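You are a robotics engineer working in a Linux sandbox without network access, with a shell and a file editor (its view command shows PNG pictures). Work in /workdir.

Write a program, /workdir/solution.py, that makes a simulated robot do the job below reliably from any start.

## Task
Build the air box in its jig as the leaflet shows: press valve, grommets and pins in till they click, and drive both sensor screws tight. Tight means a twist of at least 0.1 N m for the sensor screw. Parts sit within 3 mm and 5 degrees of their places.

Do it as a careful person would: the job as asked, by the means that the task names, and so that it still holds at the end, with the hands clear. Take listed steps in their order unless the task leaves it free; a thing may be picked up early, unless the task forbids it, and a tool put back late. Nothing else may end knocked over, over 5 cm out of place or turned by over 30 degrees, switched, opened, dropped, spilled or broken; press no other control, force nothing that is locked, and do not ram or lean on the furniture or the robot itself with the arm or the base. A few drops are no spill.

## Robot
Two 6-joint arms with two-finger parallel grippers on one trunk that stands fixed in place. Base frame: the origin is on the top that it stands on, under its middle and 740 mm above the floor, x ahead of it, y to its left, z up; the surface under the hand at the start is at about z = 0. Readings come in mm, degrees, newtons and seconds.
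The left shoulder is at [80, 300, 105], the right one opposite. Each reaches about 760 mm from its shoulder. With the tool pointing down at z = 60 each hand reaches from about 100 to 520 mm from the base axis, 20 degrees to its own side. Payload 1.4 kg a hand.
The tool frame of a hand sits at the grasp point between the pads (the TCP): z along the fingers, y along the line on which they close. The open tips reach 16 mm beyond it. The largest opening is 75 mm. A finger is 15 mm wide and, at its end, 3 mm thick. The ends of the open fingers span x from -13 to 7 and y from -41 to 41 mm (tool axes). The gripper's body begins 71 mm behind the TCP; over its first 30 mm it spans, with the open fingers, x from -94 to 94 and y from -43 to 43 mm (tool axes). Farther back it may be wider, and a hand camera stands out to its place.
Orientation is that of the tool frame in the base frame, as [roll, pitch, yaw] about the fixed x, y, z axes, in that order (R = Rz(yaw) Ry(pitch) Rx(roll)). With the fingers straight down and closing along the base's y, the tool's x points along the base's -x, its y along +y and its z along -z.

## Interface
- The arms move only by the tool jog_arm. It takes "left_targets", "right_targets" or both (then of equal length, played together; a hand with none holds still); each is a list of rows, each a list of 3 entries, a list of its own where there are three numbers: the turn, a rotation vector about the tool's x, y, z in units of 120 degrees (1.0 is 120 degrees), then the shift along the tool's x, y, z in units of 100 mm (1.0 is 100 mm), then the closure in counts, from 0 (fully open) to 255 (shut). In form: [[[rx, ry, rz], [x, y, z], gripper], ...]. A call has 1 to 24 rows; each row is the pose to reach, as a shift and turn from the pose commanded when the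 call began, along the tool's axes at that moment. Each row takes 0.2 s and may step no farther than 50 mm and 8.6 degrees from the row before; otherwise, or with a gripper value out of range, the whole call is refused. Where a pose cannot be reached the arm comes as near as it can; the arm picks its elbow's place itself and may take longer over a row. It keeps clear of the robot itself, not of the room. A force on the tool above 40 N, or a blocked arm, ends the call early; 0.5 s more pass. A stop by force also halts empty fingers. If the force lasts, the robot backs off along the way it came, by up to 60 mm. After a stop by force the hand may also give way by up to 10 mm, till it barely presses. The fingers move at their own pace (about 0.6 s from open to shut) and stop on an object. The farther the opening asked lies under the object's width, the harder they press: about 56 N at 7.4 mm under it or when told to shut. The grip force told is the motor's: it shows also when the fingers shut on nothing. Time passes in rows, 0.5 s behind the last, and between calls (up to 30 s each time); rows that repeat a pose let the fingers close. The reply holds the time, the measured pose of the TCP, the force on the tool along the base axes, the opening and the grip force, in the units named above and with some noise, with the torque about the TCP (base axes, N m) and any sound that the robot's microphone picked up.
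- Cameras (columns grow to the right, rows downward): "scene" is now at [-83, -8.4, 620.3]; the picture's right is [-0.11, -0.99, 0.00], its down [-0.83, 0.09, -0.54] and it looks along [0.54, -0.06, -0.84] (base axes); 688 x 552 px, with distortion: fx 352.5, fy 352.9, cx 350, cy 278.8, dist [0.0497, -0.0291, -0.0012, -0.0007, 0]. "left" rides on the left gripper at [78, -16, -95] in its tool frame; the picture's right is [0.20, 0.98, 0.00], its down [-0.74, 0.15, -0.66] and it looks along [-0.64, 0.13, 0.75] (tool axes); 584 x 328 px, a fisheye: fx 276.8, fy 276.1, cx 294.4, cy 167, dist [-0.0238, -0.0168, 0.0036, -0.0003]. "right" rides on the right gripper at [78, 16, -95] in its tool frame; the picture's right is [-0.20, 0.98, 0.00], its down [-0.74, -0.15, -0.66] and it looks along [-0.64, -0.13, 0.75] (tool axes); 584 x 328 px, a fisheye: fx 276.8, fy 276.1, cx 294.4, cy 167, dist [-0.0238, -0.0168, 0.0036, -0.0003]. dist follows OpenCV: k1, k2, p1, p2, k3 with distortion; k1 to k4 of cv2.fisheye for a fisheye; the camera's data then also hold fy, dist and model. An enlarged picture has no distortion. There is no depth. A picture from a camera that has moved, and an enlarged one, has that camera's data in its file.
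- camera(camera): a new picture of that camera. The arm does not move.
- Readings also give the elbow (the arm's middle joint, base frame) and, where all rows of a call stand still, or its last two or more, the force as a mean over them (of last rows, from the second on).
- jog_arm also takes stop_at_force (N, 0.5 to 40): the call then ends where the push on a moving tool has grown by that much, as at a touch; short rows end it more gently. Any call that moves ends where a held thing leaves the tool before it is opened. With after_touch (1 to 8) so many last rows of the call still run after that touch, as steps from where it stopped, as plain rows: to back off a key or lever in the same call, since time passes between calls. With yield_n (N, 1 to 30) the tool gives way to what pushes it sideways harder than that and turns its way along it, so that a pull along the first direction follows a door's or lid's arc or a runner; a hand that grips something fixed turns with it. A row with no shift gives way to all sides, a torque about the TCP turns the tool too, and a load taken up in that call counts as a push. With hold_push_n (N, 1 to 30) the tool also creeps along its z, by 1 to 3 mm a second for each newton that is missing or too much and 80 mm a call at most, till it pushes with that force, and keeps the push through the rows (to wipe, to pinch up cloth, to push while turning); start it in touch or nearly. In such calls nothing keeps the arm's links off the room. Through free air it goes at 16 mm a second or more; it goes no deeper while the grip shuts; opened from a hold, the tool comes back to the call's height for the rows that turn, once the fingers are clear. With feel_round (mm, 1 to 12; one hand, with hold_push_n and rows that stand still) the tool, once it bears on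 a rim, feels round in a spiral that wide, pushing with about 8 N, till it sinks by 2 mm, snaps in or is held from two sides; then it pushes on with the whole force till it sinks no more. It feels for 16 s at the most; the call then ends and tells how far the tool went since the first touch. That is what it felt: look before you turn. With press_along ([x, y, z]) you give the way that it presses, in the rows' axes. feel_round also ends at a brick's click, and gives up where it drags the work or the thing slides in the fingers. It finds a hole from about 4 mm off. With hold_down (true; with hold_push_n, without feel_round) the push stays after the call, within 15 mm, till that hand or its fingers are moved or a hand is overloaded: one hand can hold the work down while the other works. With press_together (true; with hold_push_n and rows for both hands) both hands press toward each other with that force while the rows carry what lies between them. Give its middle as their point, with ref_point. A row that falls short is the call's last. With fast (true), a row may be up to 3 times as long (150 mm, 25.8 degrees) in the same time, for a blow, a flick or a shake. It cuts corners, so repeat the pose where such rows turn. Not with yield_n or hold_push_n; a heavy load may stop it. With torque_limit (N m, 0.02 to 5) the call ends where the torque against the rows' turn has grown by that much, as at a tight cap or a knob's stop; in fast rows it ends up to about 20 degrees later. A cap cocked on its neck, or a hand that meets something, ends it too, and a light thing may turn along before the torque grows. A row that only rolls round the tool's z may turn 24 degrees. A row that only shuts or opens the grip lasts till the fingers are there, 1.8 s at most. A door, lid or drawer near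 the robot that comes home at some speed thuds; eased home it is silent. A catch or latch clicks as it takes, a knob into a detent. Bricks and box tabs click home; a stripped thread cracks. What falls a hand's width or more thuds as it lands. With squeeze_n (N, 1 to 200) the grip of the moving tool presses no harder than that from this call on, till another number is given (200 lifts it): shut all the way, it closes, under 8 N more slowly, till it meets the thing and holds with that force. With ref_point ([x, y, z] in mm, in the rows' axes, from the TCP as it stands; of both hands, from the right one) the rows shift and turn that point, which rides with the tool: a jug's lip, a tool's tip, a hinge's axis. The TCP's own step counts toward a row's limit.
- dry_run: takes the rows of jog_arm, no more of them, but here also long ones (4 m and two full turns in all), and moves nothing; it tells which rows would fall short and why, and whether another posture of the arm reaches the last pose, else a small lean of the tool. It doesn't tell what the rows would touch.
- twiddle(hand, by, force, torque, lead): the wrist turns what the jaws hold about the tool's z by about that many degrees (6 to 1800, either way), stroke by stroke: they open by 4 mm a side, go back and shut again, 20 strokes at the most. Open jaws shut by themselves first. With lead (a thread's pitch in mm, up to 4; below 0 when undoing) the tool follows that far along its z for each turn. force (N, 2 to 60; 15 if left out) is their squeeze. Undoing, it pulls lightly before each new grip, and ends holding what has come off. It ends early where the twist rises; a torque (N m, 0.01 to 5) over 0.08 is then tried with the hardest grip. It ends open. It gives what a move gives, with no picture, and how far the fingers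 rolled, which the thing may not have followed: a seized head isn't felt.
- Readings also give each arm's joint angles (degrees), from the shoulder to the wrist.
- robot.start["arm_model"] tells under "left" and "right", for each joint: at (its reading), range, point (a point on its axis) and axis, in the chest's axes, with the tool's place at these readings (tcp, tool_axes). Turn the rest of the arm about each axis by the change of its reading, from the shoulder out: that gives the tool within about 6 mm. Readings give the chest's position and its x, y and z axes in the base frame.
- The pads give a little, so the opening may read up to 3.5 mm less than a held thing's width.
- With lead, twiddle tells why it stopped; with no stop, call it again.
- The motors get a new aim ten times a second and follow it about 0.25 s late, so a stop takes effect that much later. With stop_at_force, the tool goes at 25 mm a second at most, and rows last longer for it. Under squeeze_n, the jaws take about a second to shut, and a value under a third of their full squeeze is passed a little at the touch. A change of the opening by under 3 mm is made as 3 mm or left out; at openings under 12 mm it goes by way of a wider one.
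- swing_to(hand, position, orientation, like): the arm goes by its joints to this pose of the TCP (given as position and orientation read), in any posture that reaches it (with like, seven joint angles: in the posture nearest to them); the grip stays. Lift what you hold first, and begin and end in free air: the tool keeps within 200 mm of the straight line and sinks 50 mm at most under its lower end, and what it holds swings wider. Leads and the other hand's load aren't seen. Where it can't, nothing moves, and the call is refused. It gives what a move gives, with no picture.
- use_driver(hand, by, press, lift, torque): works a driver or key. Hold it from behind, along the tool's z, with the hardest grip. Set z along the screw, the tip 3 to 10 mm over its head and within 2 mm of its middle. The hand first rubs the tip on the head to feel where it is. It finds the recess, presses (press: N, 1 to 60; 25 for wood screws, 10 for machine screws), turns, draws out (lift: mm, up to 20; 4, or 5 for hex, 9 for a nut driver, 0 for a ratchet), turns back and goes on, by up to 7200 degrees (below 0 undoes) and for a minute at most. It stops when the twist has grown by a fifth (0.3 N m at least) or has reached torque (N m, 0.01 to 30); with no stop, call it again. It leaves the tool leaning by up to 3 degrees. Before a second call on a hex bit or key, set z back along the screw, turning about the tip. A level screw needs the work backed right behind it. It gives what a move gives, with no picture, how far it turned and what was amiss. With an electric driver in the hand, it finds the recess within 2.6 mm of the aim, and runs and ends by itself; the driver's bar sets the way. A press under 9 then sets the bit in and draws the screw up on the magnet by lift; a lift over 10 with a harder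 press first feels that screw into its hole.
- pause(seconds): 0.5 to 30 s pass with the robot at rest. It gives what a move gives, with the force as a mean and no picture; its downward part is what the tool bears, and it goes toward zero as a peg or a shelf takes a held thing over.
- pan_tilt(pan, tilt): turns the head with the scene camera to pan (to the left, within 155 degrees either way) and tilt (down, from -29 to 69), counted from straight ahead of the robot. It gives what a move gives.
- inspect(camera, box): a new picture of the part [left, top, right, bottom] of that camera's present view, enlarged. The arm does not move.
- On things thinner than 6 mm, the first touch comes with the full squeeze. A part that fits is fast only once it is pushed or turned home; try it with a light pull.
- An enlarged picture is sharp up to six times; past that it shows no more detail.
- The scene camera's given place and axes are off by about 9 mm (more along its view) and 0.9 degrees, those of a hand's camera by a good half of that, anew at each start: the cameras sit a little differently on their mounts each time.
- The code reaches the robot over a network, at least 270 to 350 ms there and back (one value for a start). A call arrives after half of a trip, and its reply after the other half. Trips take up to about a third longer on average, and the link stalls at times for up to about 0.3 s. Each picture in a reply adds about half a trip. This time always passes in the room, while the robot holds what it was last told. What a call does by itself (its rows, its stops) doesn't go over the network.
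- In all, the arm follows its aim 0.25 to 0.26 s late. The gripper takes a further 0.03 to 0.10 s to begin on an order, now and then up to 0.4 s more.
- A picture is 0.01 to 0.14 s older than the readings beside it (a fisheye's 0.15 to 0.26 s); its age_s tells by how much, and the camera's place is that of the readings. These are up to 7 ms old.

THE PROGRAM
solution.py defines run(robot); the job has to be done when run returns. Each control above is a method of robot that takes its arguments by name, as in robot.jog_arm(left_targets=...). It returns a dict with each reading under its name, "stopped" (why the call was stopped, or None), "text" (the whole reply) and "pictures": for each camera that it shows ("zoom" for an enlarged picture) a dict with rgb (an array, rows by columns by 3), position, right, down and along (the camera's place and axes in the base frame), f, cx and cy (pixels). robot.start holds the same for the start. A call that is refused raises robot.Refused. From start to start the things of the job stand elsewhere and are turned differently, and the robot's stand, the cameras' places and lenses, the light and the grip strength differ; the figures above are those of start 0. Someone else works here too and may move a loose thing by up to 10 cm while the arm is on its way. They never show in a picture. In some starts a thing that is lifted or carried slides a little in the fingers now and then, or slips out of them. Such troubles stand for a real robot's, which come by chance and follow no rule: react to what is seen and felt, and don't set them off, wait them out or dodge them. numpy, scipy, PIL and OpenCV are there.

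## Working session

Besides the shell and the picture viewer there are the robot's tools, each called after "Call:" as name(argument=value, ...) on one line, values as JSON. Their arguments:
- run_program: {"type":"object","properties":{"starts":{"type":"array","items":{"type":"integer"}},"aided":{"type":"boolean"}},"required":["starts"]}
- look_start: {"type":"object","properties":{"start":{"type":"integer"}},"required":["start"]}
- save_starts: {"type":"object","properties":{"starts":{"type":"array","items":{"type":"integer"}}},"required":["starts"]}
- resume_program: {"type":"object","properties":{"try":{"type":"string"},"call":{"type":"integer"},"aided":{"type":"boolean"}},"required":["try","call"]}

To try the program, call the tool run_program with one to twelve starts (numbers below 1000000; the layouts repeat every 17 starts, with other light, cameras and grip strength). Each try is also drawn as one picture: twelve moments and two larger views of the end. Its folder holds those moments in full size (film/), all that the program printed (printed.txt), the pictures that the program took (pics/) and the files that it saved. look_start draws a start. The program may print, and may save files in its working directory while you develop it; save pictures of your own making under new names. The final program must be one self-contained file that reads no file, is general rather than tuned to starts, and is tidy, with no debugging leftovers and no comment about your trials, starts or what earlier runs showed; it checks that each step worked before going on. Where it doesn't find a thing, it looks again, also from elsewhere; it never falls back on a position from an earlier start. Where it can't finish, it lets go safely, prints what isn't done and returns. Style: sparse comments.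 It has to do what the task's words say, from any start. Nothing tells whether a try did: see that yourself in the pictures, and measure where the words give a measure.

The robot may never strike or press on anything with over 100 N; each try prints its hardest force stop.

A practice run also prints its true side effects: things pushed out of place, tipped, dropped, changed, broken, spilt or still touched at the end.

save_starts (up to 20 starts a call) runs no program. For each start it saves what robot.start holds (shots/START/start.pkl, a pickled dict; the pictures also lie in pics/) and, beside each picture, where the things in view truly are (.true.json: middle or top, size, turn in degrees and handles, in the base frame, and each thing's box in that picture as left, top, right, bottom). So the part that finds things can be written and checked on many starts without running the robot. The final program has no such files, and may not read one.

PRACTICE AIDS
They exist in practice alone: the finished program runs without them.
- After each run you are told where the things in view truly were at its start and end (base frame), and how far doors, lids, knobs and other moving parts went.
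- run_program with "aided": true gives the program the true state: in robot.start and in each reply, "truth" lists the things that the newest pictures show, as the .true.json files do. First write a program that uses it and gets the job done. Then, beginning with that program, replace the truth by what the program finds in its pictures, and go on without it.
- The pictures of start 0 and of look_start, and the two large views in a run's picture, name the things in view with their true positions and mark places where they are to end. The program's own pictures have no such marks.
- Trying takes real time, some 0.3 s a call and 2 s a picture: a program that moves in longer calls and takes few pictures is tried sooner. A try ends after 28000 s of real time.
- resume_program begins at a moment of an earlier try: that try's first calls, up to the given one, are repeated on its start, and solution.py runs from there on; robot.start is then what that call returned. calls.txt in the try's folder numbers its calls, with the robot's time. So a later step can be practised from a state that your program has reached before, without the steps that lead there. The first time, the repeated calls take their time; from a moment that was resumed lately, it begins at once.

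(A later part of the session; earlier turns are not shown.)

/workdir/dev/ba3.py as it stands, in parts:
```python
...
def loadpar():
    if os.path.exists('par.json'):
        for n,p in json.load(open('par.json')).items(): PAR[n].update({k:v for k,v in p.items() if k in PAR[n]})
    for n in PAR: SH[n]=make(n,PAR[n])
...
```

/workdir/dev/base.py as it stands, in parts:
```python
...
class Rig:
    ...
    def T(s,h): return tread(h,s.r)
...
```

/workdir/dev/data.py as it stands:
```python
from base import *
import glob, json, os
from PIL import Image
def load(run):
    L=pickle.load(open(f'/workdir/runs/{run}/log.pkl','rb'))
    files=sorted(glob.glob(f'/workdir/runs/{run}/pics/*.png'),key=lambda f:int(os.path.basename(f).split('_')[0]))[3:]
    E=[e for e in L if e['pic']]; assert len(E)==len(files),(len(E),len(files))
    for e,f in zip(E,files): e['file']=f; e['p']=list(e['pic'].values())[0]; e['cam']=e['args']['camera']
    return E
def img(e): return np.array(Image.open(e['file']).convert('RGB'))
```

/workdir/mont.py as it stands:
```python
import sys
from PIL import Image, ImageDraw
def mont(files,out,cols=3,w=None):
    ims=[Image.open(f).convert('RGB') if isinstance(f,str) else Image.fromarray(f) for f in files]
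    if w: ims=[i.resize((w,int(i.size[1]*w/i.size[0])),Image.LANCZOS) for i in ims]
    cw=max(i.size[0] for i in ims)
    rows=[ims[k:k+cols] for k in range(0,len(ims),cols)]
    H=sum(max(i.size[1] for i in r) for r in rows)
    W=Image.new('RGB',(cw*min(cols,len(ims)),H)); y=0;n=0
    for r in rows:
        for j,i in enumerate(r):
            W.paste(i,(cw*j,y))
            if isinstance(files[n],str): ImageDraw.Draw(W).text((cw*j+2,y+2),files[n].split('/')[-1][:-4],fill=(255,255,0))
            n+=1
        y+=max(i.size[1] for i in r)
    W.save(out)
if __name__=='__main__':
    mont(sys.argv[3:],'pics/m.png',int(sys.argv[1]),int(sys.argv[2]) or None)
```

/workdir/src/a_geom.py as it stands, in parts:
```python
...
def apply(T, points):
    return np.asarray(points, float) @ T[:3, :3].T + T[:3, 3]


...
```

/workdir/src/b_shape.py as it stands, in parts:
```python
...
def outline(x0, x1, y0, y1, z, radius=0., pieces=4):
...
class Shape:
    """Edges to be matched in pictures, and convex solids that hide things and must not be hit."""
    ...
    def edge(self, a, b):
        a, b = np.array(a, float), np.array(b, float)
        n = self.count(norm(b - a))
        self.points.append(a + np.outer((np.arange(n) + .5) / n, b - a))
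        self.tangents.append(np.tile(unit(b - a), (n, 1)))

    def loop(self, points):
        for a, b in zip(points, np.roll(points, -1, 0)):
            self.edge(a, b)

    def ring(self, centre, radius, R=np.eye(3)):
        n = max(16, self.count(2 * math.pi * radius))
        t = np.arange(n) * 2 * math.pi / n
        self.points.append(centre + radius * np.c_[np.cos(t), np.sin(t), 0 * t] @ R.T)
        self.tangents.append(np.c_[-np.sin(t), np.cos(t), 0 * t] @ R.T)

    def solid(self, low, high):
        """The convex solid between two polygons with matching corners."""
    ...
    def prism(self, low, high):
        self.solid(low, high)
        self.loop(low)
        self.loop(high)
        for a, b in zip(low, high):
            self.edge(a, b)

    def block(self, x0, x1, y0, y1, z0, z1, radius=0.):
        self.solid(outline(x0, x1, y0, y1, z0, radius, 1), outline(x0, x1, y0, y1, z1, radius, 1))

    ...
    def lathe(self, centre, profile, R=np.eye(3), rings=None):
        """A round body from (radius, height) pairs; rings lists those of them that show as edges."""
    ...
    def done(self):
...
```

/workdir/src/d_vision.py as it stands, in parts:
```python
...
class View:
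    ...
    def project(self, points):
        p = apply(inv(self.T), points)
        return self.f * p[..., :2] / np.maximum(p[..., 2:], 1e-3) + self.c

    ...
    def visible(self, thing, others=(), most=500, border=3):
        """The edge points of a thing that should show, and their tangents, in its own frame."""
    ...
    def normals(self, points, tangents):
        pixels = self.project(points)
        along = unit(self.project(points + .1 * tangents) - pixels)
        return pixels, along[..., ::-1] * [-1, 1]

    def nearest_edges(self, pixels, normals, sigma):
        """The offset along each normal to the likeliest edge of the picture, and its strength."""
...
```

View /workdir/pics/m.png

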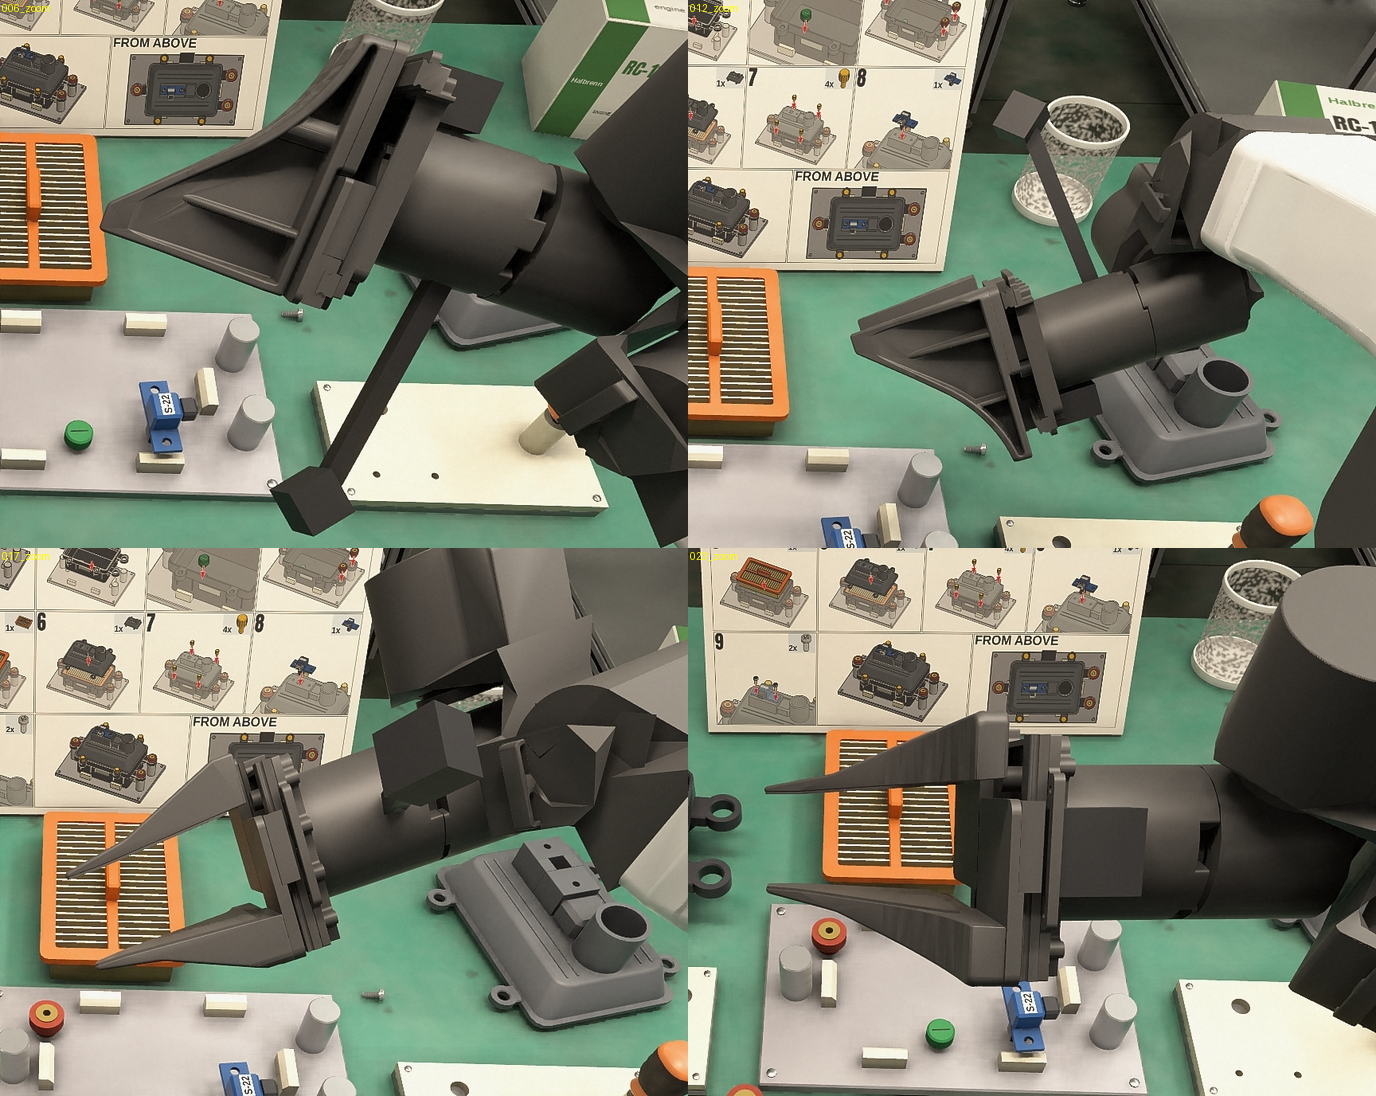

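```bash
cd /workdir && cat > src/c_models.py <<'E'
# ---------------------------------------------------------------- the parts

EARS = [(-124, 0), (124, 38), (124, -38)]
LUGS = list(itertools.product((-60, 60), (-80, 80)))
BOSS = (-44, -14)
SCREW_HOLES = [(-53, 0), (-5, 0)]
SOCKET = (-32, 0)
RACK_HOLES = {'grommet': [(-90, 26), (-28, 26), (34, 26)], 'valve': [(90, 26)],
              'pin': [(x, -30) for x in (-75, -25, 25, 75)]}
STAND_HOLES = {'sensor': [(-55, 30)], 'screw': [(-70, -32), (-25, -32)]}
BORES = {'grommet': 10.3, 'valve': 7.3, 'pin': 4.3, 'sensor': 7.3, 'screw': 2.7}


def plate(x, y, top, inset, bolt, holes=()):
    s = Shape(2)
    s.box(-x, x, -y, y, 0, top)
    for a, b in itertools.product((-1, 1), repeat=2):
        s.ring((a * (x - inset), b * (y - inset), top), bolt)
    for kind in holes:
        for hole in holes[kind]:
            s.ring((*hole, top), BORES[kind])
    return s


def jig_shape():
    s = plate(148.6, 88.6, 12, 8.6, 4)
    section = np.array([[0, 12], [12, 12], [12, 28], [4, 28], [0, 23]])
    blocks = [(turn, 61, x, 17) for turn in (0, 180) for x in (-53, 53)] + [(90, 91, 0, 18), (270, 91, 0, 18)]
    for turn, out, x, half in blocks:
        s.prism(*[np.c_[np.full(5, x + end), section + [out, 0]] @ rz(turn).T for end in (-half, half)])
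    for ear in EARS:
        s.lathe((*ear, 0), [(13, 12), (13, 54)])
    return s


def stand_shape():
    s = plate(100, 55, 18, 7, 3, STAND_HOLES)
    s.lathe((60, 0, 0), [(11, 18), (11, 60)])
    return s


def housing_shape():
    s = Shape(2)
    for x, y, z, r in ((98, 67.6, 69.5, 10), (98, 67.6, 51, 10), (95, 64, 69.5, 9), (95, 64, 55.5, 9),
                       (86, 56, 55.5, 6), (86, 56, 4.4, 6), (89.5, 61, 0, 10)):
        s.loop(outline(-x, x, -y, y, z, r))
    for xi, yi, x, y, low, high in ((95, 64, 98, 67.6, 51, 69.5), (86, 56, 89.5, 61, 0, 55.5), (86, 56, 95, 64, 51, 55.5)):
        for a in (-1, 1):
            s.block(*sorted((a * xi, a * x)), 3 - y, y - 3, low, high)
            s.block(3 - x, x - 3, *sorted((a * yi, a * y)), low, high)
    s.block(-86, 86, -56, 56, 0, 4.4)
    for x, y in EARS:
        s.lathe((x, y, 0), [(17, 43), (17, 55)])
        s.ring((x, y, 55), 10)
        s.block(*sorted((.72 * x, .9 * x)), y - 10, y + 10, 43, 54)
    for lug in LUGS:
        s.lathe((*lug, 0), [(11, 58), (11, 70)])
        s.ring((*lug, 70), 4.9)
    s.lathe((*BOSS, 0), [(11.5, 4.4), (11.5, 12)])
    s.ring((*BOSS, 12), 7.2)
    s.lathe((0, 0, 29), [(19, 61), (19, 94)], rx(-90))
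    s.ring((0, 94, 29), 15.7, rx(-90))
    return s


def filter_shape():
    s = Shape(2)
    s.box(-93, 93, -63, 63, 32, 38, 8.5)
    s.box(-83.5, 83.5, -52.5, 52.5, 0, 32)
    s.box(-25, 25, -6, 6, 38, 57)
    for a in (-1, 1):
        s.loop(outline(-77.4, 77.4, 5 * a, 50 * a, 38))
    return s


def cover_shape():
    s = Shape(2)
    s.box(-98, 98, -68, 68, 7, 11, 12.5)
    s.block(-93, 93, -63, 63, 0, 7, 8)
    s.solid(outline(-93, 93, -63, 63, 11, 8, 1), outline(-74, 74, -44, 44, 39, 8, 1))
    s.loop(outline(-93, 93, -63, 63, 11, 8))
    for lug in LUGS:
        s.lathe((*lug, 0), [(11, 7), (11, 13)])
        s.ring((*lug, 13), 5.1)
    s.box(-63, 5, -18, 18, 39, 65)
    s.block(5, 28, -18, 18, 39, 56)
    s.loop(outline(SOCKET[0] - 7.5, SOCKET[0] + 7.5, -7.2, 7.2, 65))
    for hole in SCREW_HOLES:
        s.ring((*hole, 65), 2.9)
    s.lathe((54, 0, 0), [(22, 39), (22, 79)])
    s.ring((54, 0, 79), 17.6)
    return s


def sensor_shape():
    s = Shape(.8)
    s.box(-29, 35, -11, 11, 0, 3.4)
    for x, y in SCREW_HOLES:
        s.ring((x - SOCKET[0], y, 3.4), 3.6)
    shoulder, top = outline(-11.6, 11.6, -11, 11, 21.7, 2, 1), outline(-9.6, 9.6, -9, 9, 23.7, .1, 1)
    s.prism(shoulder - [0, 0, 17.3], shoulder)
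    s.solid(shoulder, top)
    s.loop(top[::2])
    s.box(-6.1, 6.1, -23.5, -11, 9, 20.6)
    s.box(-6.9, 6.9, -6, 6, -23.7, 0)
    return s


def turned(profile, rings=None, bore=0):
    s = Shape(.8)
    s.lathe((0, 0, 0), profile, rings=rings)
    if bore:
        s.ring((0, 0, profile[-1][1]), bore)
    return s


def pole_shape():
    s = Shape(20)
    s.lathe((0, 0, 0), [(60, 0), (60, 14), (42, 14), (42, 60), (32, 60), (32, 600)])
    return s


SHAPES = {name: shape.done() for name, shape in dict(
    jig=jig_shape(), rack=plate(115, 55, 18, 7, 3, RACK_HOLES), stand=stand_shape(), pole=pole_shape(),
    housing=housing_shape(), filter=filter_shape(), cover=cover_shape(), sensor=sensor_shape(),
    valve=turned([(7, -8), (7, 0), (11, 0), (11, 8.7), (9.7, 10)], (0, 2, 3, 4)),
    grommet=turned([(8.6, -11), (10, -9.6), (10, 0), (14.5, 0), (14.5, 10), (9, 10), (9, 11.5)], (0, 3, 4, 6), 3.1),
    pin=turned([(2.7, -16), (3.9, -14.8), (3.9, 0), (8, 0), (8, 11.8), (6.8, 13)], (0, 2, 3, 5)),
    screw=turned([(1.9, -14), (2.9, -13), (2.9, 0), (5.4, 0), (5.4, 3), (4.3, 4.1)], (0, 2, 3, 5)),
    driver=turned([(.6, 0), (2.5, 5), (2.5, 40), (12, 40), (17, 56), (17, 86), (10, 95)], (3, 6))).items()}

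# ---------------------------------------------------------------- the hand

# Sections of a finger as (z, back, front, thickness), from its tip up.
FINGER = np.array([[15.5, -4, 6.5, 2.8], [12, -7.5, 6.6, 3.3], [-12.3, -29, 7, 7.3], [-39, -55, 10, 16],
                   [-60, -94, 12, 25]])


def fingers_shape(width):
    s = Shape(1)
    for side in (-1, 1):
        def place(points):
            return (np.array(points, float) + [0, width / 2, 0]) * [1, side, 1]

        sections = [place(outline(back, front, 0, thick, z)) for z, back, front, thick in FINGER]
        for low, high in zip(sections, sections[1:]):
            s.solid(low, high)
        for ends in (((6.6, 2.9, 14), (6.7, 7.25, -12.3)), ((6.5, .8, 15), (6.5, 2.2, 15)),
                     ((5.5, 0, 14.7), (-3.5, 0, 14.2)), ((-6.8, 0, 12.1), (-16.8, 0, 1.5))):
            s.edge(*place(ends))
    return s.done()
E
cat > dev/eng.py <<'E'
import os,glob
for _f in sorted(glob.glob('/workdir/src/*.py')): exec(compile(open(_f).read(),_f,'exec'))
np.set_printoptions(precision=2,suppress=True,linewidth=200)
def overlay(view,things,others=(),gain=1,zoom=1):
    im=(255*(view.rgb/255.)**(1/gain)).astype('u1')
    im=cv2.resize(im,None,fx=zoom,fy=zoom,interpolation=cv2.INTER_CUBIC)
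    for t in things:
        p,u=view.visible(t,list(things)+list(others),3000)
        if len(p)==0: continue
        px,n=view.normals(apply(t.T,p),u@t.T[:3,:3].T); o,s=view.nearest_edges(px,n,1.5)
        for (x,y),a,b in zip((px+.5)*zoom-.5,o,s):
            cv2.circle(im,(int(x*16),int(y*16)),8*zoom+6,(0,255,255) if abs(a)<1.2 and b>.1 else (255,0,255),-1,cv2.LINE_AA,4)
    return im
E
cat dev/show2.py; cd dev; python3 - <<'E'
from data import *
for run in ('005_start8','005_start7'):
    print(run,[(os.path.basename(e['file'])[:3],e['cam'][0],e.get('what'),round(e['p']['f'])) for e in load(run)])
E
```

```text
from ba3 import *
loadpar(); R=load('ba.pkl'); ims=[]
for a in sys.argv[1:]:
    r,n,kind,rad=a.split(':'); th,V=R['005_start'+r]
    v=[v for v in V if int(os.path.basename(v.e['file']).split('_')[0])==int(n)][0]
    t=min([t for t in th if t.kind==kind],key=lambda t:norm(v.project(t.middle)-v.size/2)); c=v.project(t.middle); w=float(rad)*v.scale(t.middle); z=4
    for im in (cv2.resize(v.rgb,None,fx=z,fy=z,interpolation=cv2.INTER_CUBIC),overlay(v,[t],th,zoom=z)):
        ims.append(cv2.resize(cv2.getRectSubPix(im,(int(2*w*z),)*2,tuple(c*z)),(330,330),interpolation=cv2.INTER_AREA))
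mont(ims,'/workdir/pics/m.png',6)
005_start8 [('007', 's', None, 335), ('008', 's', ('housing', array([482., 345.,  35.])), 1241), ('009', 's', ('filter', array([521.,  -4.,  29.])), 1684), ('010', 's', ('cover', array([ 567., -276.,   39.])), 1506), ('011', 's', ('sensor', array([404., 136.,  36.])), 2024), ('012', 's', ('grommet', array([270., 155.,  23.])), 2017), ('013', 's', ('grommet', array([303.,  90.,  23.])), 2017), ('014', 's', ('grommet', array([338., 224.,  14.])), 2019), ('015', 's', ('pin', array([230., 379.,   8.])), 2024), ('016', 's', ('pin', array([366., 348.,   8.])), 2026), ('017', 's', ('pin', array([270., 492.,   8.])), 2033), ('019', 's', ('pin', array([366., 495.,   8.])), 2031), ('020', 's', ('screw', array([305., -13.,  16.])), 2017), ('021', 's', ('screw', array([ 314., -130.,    4.])), 2017), ('022', 's', ('screwdriver', array([ 296., -304.,   66.])), 2030), ('023', 's', ('housing', array([540., 314.,  35.])), 1244), ('024', 's', ('valve', array([171., 403.,   9.])), 2028), ('025', 's', ('jig', array([330.,  51.,  12.])), 1103), ('026', 's', ('rack', array([305., 361.,  12.])), 1398), ('027', 's', ('stand', array([ 305., -239.,   12.])), 1497), ('032', 'l', ('housing', array([482., 345.,  35.])), 238), ('035', 'l', ('housing', array([482., 345.,  35.])), 378), ('038', 'l', ('housing', array([482., 345.,  35.])), 358), ('042', 'l', ('housing', array([482., 345.,  35.])), 316), ('045', 'l', ('housing', array([482., 345.,  35.])), 259), ('048', 'l', ('filter', array([521.,  -4.,  29.])), 426), ('051', 'l', ('filter', array([521.,  -4.,  29.])), 545), ('053', 'l', ('filter', array([521.,  -4.,  29.])), 526), ('057', 'l', ('filter', array([521.,  -4.,  29.])), 467), ('061', 'l', ('filter', array([521.,  -4.,  29.])), 490), ('064', 'l', ('sensor',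 array([404., 136.,  36.])), 1023), ('068', 'l', ('sensor', array([404., 136.,  36.])), 1291), ('072', 'l', ('sensor', array([404., 136.,  36.])), 1274), ('074', 'l', ('sensor', array([404., 136.,  36.])), 1171), ('078', 'l', ('sensor', array([404., 136.,  36.])), 1325), ('081', 'l', ('grommet', array([270., 155.,  23.])), 1480), ('085', 'l', ('grommet', array([270., 155.,  23.])), 1486), ('089', 'l', ('pin', array([230., 379.,   8.])), 1486), ('091', 'l', ('pin', array([230., 379.,   8.])), 1480), ('094', 'l', ('screw', array([305., -13.,  16.])), 1455), ('096', 'l', ('screw', array([305., -13.,  16.])), 1490), ('100', 'l', ('jig', array([330.,  51.,  12.])), 320), ('103', 'l', ('jig', array([330.,  51.,  12.])), 296), ('106', 'l', ('jig', array([330.,  51.,  12.])), 297), ('109', 'l', ('jig', array([330.,  51.,  12.])), 292), ('111', 'l', ('jig', array([330.,  51.,  12.])), 281), ('115', 'l', ('rack', array([305., 361.,  12.])), 376), ('118', 'l', ('rack', array([305., 361.,  12.])), 396), ('122', 'l', ('rack', array([305., 361.,  12.])), 392), ('126', 'l', ('rack', array([305., 361.,  12.])), 352), ('129', 'l', ('rack', array([305., 361.,  12.])), 378), ('136', 'r', ('filter', array([521.,  -4.,  29.])), 399), ('139', 'r', ('filter', array([521.,  -4.,  29.])), 536), ('142', 'r', ('filter', array([521.,  -4.,  29.])), 548), ('146', 'r', ('filter', array([521.,  -4.,  29.])), 544), ('149', 'r', ('filter', array([521.,  -4.,  29.])), 561), ('153', 'r', ('cover', array([ 567., -276.,   39.])), 364), ('156', 'r', ('cover', array([ 567., -276.,   39.])), 483), ('160', 'r', ('cover', array([ 567., -276.,   39.])), 467), ('163', 'r', ('cover', array([ 567., -276.,   39.])), 382), ('167', 'r', ('cover', array([ 567., -276.,   39.])), 486), ('170', 'r', ('sensor', array([404.,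 136.,  36.])), 1104), ('174', 'r', ('sensor', array([404., 136.,  36.])), 1258), ('176', 'r', ('sensor', array([404., 136.,  36.])), 1310), ('178', 'r', ('sensor', array([404., 136.,  36.])), 1225), ('180', 'r', ('sensor', array([404., 136.,  36.])), 1142), ('183', 'r', ('grommet', array([270., 155.,  23.])), 1492), ('185', 'r', ('grommet', array([270., 155.,  23.])), 1495), ('188', 'r', ('screw', array([305., -13.,  16.])), 1466), ('191', 'r', ('screw', array([305., -13.,  16.])), 1482), ('194', 'r', ('screwdriver', array([ 296., -304.,   66.])), 634), ('197', 'r', ('screwdriver', array([ 296., -304.,   66.])), 554), ('201', 'r', ('screwdriver', array([ 296., -304.,   66.])), 559), ('204', 'r', ('screwdriver', array([ 296., -304.,   66.])), 546), ('206', 'r', ('screwdriver', array([ 296., -304.,   66.])), 601), ('209', 'r', ('jig', array([330.,  51.,  12.])), 277), ('212', 'r', ('jig', array([330.,  51.,  12.])), 338), ('214', 'r', ('jig', array([330.,  51.,  12.])), 260), ('217', 'r', ('jig', array([330.,  51.,  12.])), 324), ('221', 'r', ('jig', array([330.,  51.,  12.])), 319), ('224', 'r', ('stand', array([ 305., -239.,   12.])), 377), ('227', 'r', ('stand', array([ 305., -239.,   12.])), 411), ('230', 'r', ('stand', array([ 305., -239.,   12.])), 440), ('233', 'r', ('stand', array([ 305., -239.,   12.])), 373), ('236', 'r', ('stand', array([ 305., -239.,   12.])), 431)]
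005_start7 [('007', 's', None, 313), ('008', 's', ('housing', array([452., 248.,  35.])), 1160), ('009', 's', ('filter', array([ 518., -160.,   29.])), 1576), ('010', 's', ('cover', array([ 505., -455.,   39.])), 1410), ('011', 's', ('sensor', array([133., -25.,  11.])), 1892), ('012', 's', ('valve', array([577., 119.,   9.])), 1898), ('013', 's', ('grommet', array([150.,  75.,  11.])), 1892), ('014', 's', ('grommet', array([156., 219.,  11.])), 1890), ('015', 's', ('grommet', array([185., -10.,  11.])), 1886), ('016', 's', ('pin', array([298., -42.,  20.])), 1886), ('017', 's', ('pin', array([225., 132.,   8.])), 1885), ('018', 's', ('pin', array([ 319., -114.,   20.])), 1886), ('020', 's', ('pin', array([517.,  19.,   8.])), 1894), ('021', 's', ('screw', array([ 304., -151.,   16.])), 1886), ('022', 's', ('screw', array([ 174., -195.,    4.])), 1890), ('023', 's', ('screwdriver', array([ 296., -455.,   66.])), 1906), ('024', 's', ('jig', array([ 330., -100.,   12.])), 1032), ('025', 's', ('rack', array([305., 210.,  12.])), 1304), ('026', 's', ('stand', array([ 305., -390.,   12.])), 1404), ('032', 'l', ('housing', array([452., 248.,  35.])), 282), ('035', 'l', ('housing', array([452., 248.,  35.])), 359), ('037', 'l', ('housing', array([452., 248.,  35.])), 299), ('041', 'l', ('housing', array([452., 248.,  35.])), 295), ('044', 'l', ('housing', array([452., 248.,  35.])), 361), ('046', 'l', ('sensor', array([133., -25.,  11.])), 1106), ('051', 'l', ('sensor', array([133., -25.,  11.])), 1293), ('055', 'l', ('sensor', array([133., -25.,  11.])), 1200), ('057', 'l', ('sensor', array([133., -25.,  11.])), 1348), ('061', 'l', ('sensor', array([133., -25.,  11.])), 1291), ('064', 'l', ('valve', array([577., 119.,   9.])), 1486), ('066', 'l', ('valve', array([577., 119.,   9.])),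 1509), ('071', 'l', ('grommet', array([150.,  75.,  11.])), 1448), ('073', 'l', ('grommet', array([150.,  75.,  11.])), 1462), ('076', 'l', ('pin', array([298., -42.,  20.])), 1471), ('080', 'l', ('pin', array([298., -42.,  20.])), 1495), ('084', 'l', ('screw', array([ 304., -151.,   16.])), 1480), ('087', 'l', ('screw', array([ 304., -151.,   16.])), 1501), ('089', 'l', ('jig', array([ 330., -100.,   12.])), 313), ('092', 'l', ('jig', array([ 330., -100.,   12.])), 318), ('094', 'l', ('jig', array([ 330., -100.,   12.])), 330), ('097', 'l', ('jig', array([ 330., -100.,   12.])), 256), ('100', 'l', ('jig', array([ 330., -100.,   12.])), 339), ('103', 'l', ('rack', array([305., 210.,  12.])), 350), ('106', 'l', ('rack', array([305., 210.,  12.])), 359), ('110', 'l', ('rack', array([305., 210.,  12.])), 406), ('112', 'l', ('rack', array([305., 210.,  12.])), 396), ('114', 'l', ('rack', array([305., 210.,  12.])), 384), ('122', 'r', ('filter', array([ 518., -160.,   29.])), 407), ('126', 'r', ('filter', array([ 518., -160.,   29.])), 500), ('130', 'r', ('filter', array([ 518., -160.,   29.])), 523), ('132', 'r', ('filter', array([ 518., -160.,   29.])), 544), ('134', 'r', ('filter', array([ 518., -160.,   29.])), 474), ('138', 'r', ('cover', array([ 505., -455.,   39.])), 393), ('141', 'r', ('cover', array([ 505., -455.,   39.])), 494), ('145', 'r', ('cover', array([ 505., -455.,   39.])), 479), ('147', 'r', ('cover', array([ 505., -455.,   39.])), 378), ('150', 'r', ('cover', array([ 505., -455.,   39.])), 420), ('153', 'r', ('sensor', array([133., -25.,  11.])), 1227), ('156', 'r', ('sensor', array([133., -25.,  11.])), 1161), ('160', 'r', ('sensor', array([133., -25.,  11.])), 1219), ('162', 'r', ('sensor', array([133., -25.,  11.])), 1192), ('164', 'r', ('sensor', array([133.,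 -25.,  11.])), 1263), ('167', 'r', ('grommet', array([150.,  75.,  11.])), 1477), ('170', 'r', ('grommet', array([150.,  75.,  11.])), 1453), ('172', 'r', ('pin', array([298., -42.,  20.])), 1494), ('176', 'r', ('pin', array([298., -42.,  20.])), 1468), ('179', 'r', ('screw', array([ 304., -151.,   16.])), 1468), ('183', 'r', ('screw', array([ 304., -151.,   16.])), 1484), ('186', 'r', ('screwdriver', array([ 296., -455.,   66.])), 645), ('190', 'r', ('screwdriver', array([ 296., -455.,   66.])), 648), ('193', 'r', ('screwdriver', array([ 296., -455.,   66.])), 714), ('195', 'r', ('screwdriver', array([ 296., -455.,   66.])), 545), ('199', 'r', ('screwdriver', array([ 296., -455.,   66.])), 586), ('201', 'r', ('jig', array([ 330., -100.,   12.])), 275), ('204', 'r', ('jig', array([ 330., -100.,   12.])), 337), ('207', 'r', ('jig', array([ 330., -100.,   12.])), 299), ('210', 'r', ('jig', array([ 330., -100.,   12.])), 293), ('212', 'r', ('jig', array([ 330., -100.,   12.])), 266), ('215', 'r', ('stand', array([ 305., -390.,   12.])), 416), ('217', 'r', ('stand', array([ 305., -390.,   12.])), 409), ('221', 'r', ('stand', array([ 305., -390.,   12.])), 427), ('224', 'r', ('stand', array([ 305., -390.,   12.])), 385), ('226', 'r', ('stand', array([ 305., -390.,   12.])), 349)]
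```

```bash
cd /workdir/dev && sed -n 1,200p ba3.py | head -30; cat > t3.py <<'E'
from ba3 import *
loadpar(); R=load('ba.pkl'); ims=[]
def rect(v,T,z,xr,yr,s,gain=1.8):
    xs=np.arange(xr[0],xr[1],1/s); ys=np.arange(yr[1],yr[0],-1/s); X,Y=np.meshgrid(xs,ys)
    px=v.project(apply(T,np.stack([X,Y,0*X+z],-1))).astype('f4')
    im=cv2.remap(v.rgb,px,None,cv2.INTER_CUBIC); im=(255*(im/255.)**(1/gain)).astype('u1')
    for r in (7.2,11.5): cv2.circle(im,(int((-44-xr[0])*s),int((yr[1]+14)*s)),int(r*s),(255,0,255),1,cv2.LINE_AA)
    return im
for run in ('005_start7','005_start8'):
    th,V=R[run]; h=[t for t in th if t.kind=='housing'][0]
    for v in V:
        n=int(os.path.basename(v.e['file']).split('_')[0])
        if n in (8,32,35,37,41,44,38,42,45,23) and v.e['what'][0]=='housing':
            im=rect(v,h.T,12,(-70,-18),(-40,12),5); print(run,n,apply(inv(h.T),v.T[:3,3])); ims.append(im)
mont(ims,'/workdir/pics/m.png',6)
E
python3 t3.py; cd ..; python3 mont.py 4 400 runs/005_start7/pics/{186,190,193,023,064,066,012,179}_zoom.png; cp pics/m.png pics/m2.png; cd dev; python3 t3.py >/dev/null
```

```text
from ba import *
import os, json
def load(fn):
    W=pickle.load(open(fn,'rb')); R={}
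    for run,(ts,vs) in W.items():
        _,V=build(run); th=[]
        for k,T,tr,T0 in ts:
            t=Thing(SH[k],T,k); t.truth=tr; t.T0=T0; th.append(t)
        for v,(T,q) in zip(V,vs): v.T0=v.T; v.T=T; v.q=q
        R[run]=(th,V)
    return R
def dump(R,fn): pickle.dump({r:([(t.kind,t.T,t.truth,t.T0) for t in th],[(v.T,v.q) for v in V]) for r,(th,V) in R.items()},open(fn,'wb'))
def loadpar():
    if os.path.exists('par.json'):
        for n,p in json.load(open('par.json')).items(): PAR[n].update({k:v for k,v in p.items() if k in PAR[n]})
    for n in PAR: SH[n]=make(n,PAR[n])
FIX={('sensor','f0'),('valve','zz')}
def step(R,sigma,qmin):
    idx={}; n=0
    for k in PAR: idx[k]=n; n+=len(PAR[k])
    for run,(th,V) in R.items():
        for t in th: idx[id(t)]=n; n+=6
        idx[run]=n; n+=6
        for v in V:
            if v.e['cam']=='scene': idx[id(v)]=idx[run]
            else: idx[id(v)]=n; n+=6
    H=np.zeros((n,n)); g=np.zeros(n)
    DS={}
    for k,p in PAR.items():
        DS[k]=[make(k,P(p,**{a:p[a]+.01})) for a in p]
005_start7 8 [-203.12  552.57  617.61]
005_start7 32 [ 13.45   9.22 295.87]
005_start7 35 [124.62 250.99 168.68]
005_start7 37 [-156.05  167.32  175.98]
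005_start7 41 [173.56  73.35 228.1 ]
005_start7 44 [-13.99 174.7  290.43]Traceback (most recent call last):
  File "/workdir/dev/t3.py", line 10, in <module>
    th,V=R[run]; h=[t for t in th if t.kind=='housing'][0]
                   ~~~~~~~~~~~~~~~~~~~~~~~~~~~~~~~~~~~~^^^
IndexError: list index out of range
Traceback (most recent call last):
  File "/workdir/dev/t3.py", line 10, in <module>
    th,V=R[run]; h=[t for t in th if t.kind=='housing'][0]
                   ~~~~~~~~~~~~~~~~~~~~~~~~~~~~~~~~~~~~^^^
IndexError: list index out of range
```

View /workdir/pics/m.png

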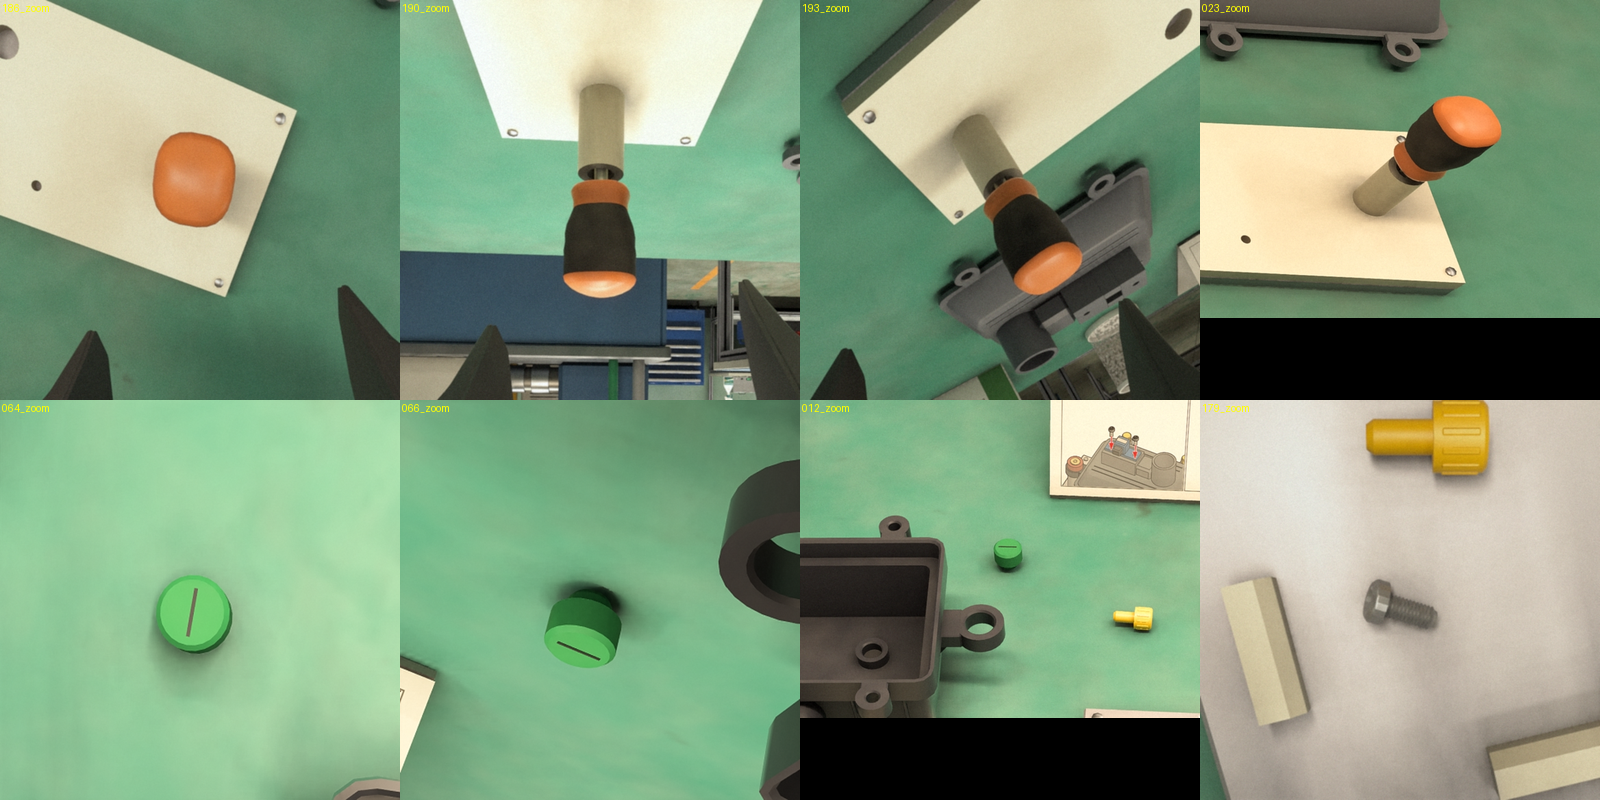

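View /workdir/pics/m2.png

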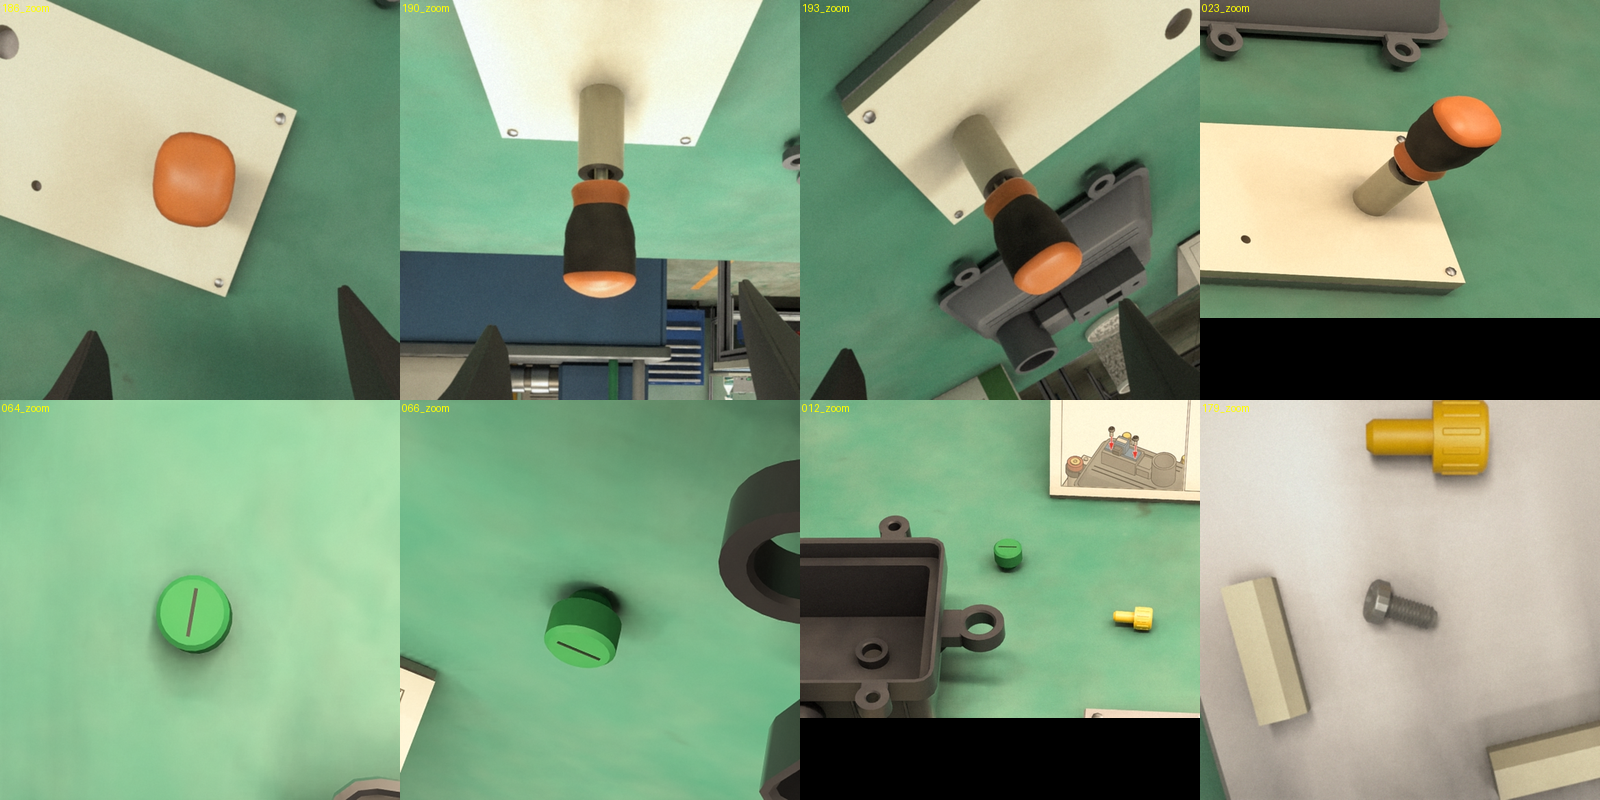

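```bash
cd /workdir/dev && sed -i "s/for run in ('005_start7','005_start8')/for run in ('005_start7',)/; s/(8,32,35,37,41,44,38,42,45,23) and v.e\['what'\]\[0\]=='housing'/(8,12,32,35,37,41,44)/" t3.py && python3 t3.py
```

```text
005_start7 8 [-203.12  552.57  617.61]
005_start7 12 [-203.12  552.57  617.61]
005_start7 32 [ 13.45   9.22 295.87]
005_start7 35 [124.62 250.99 168.68]
005_start7 37 [-156.05  167.32  175.98]
005_start7 41 [173.56  73.35 228.1 ]
005_start7 44 [-13.99 174.7  290.43]
```

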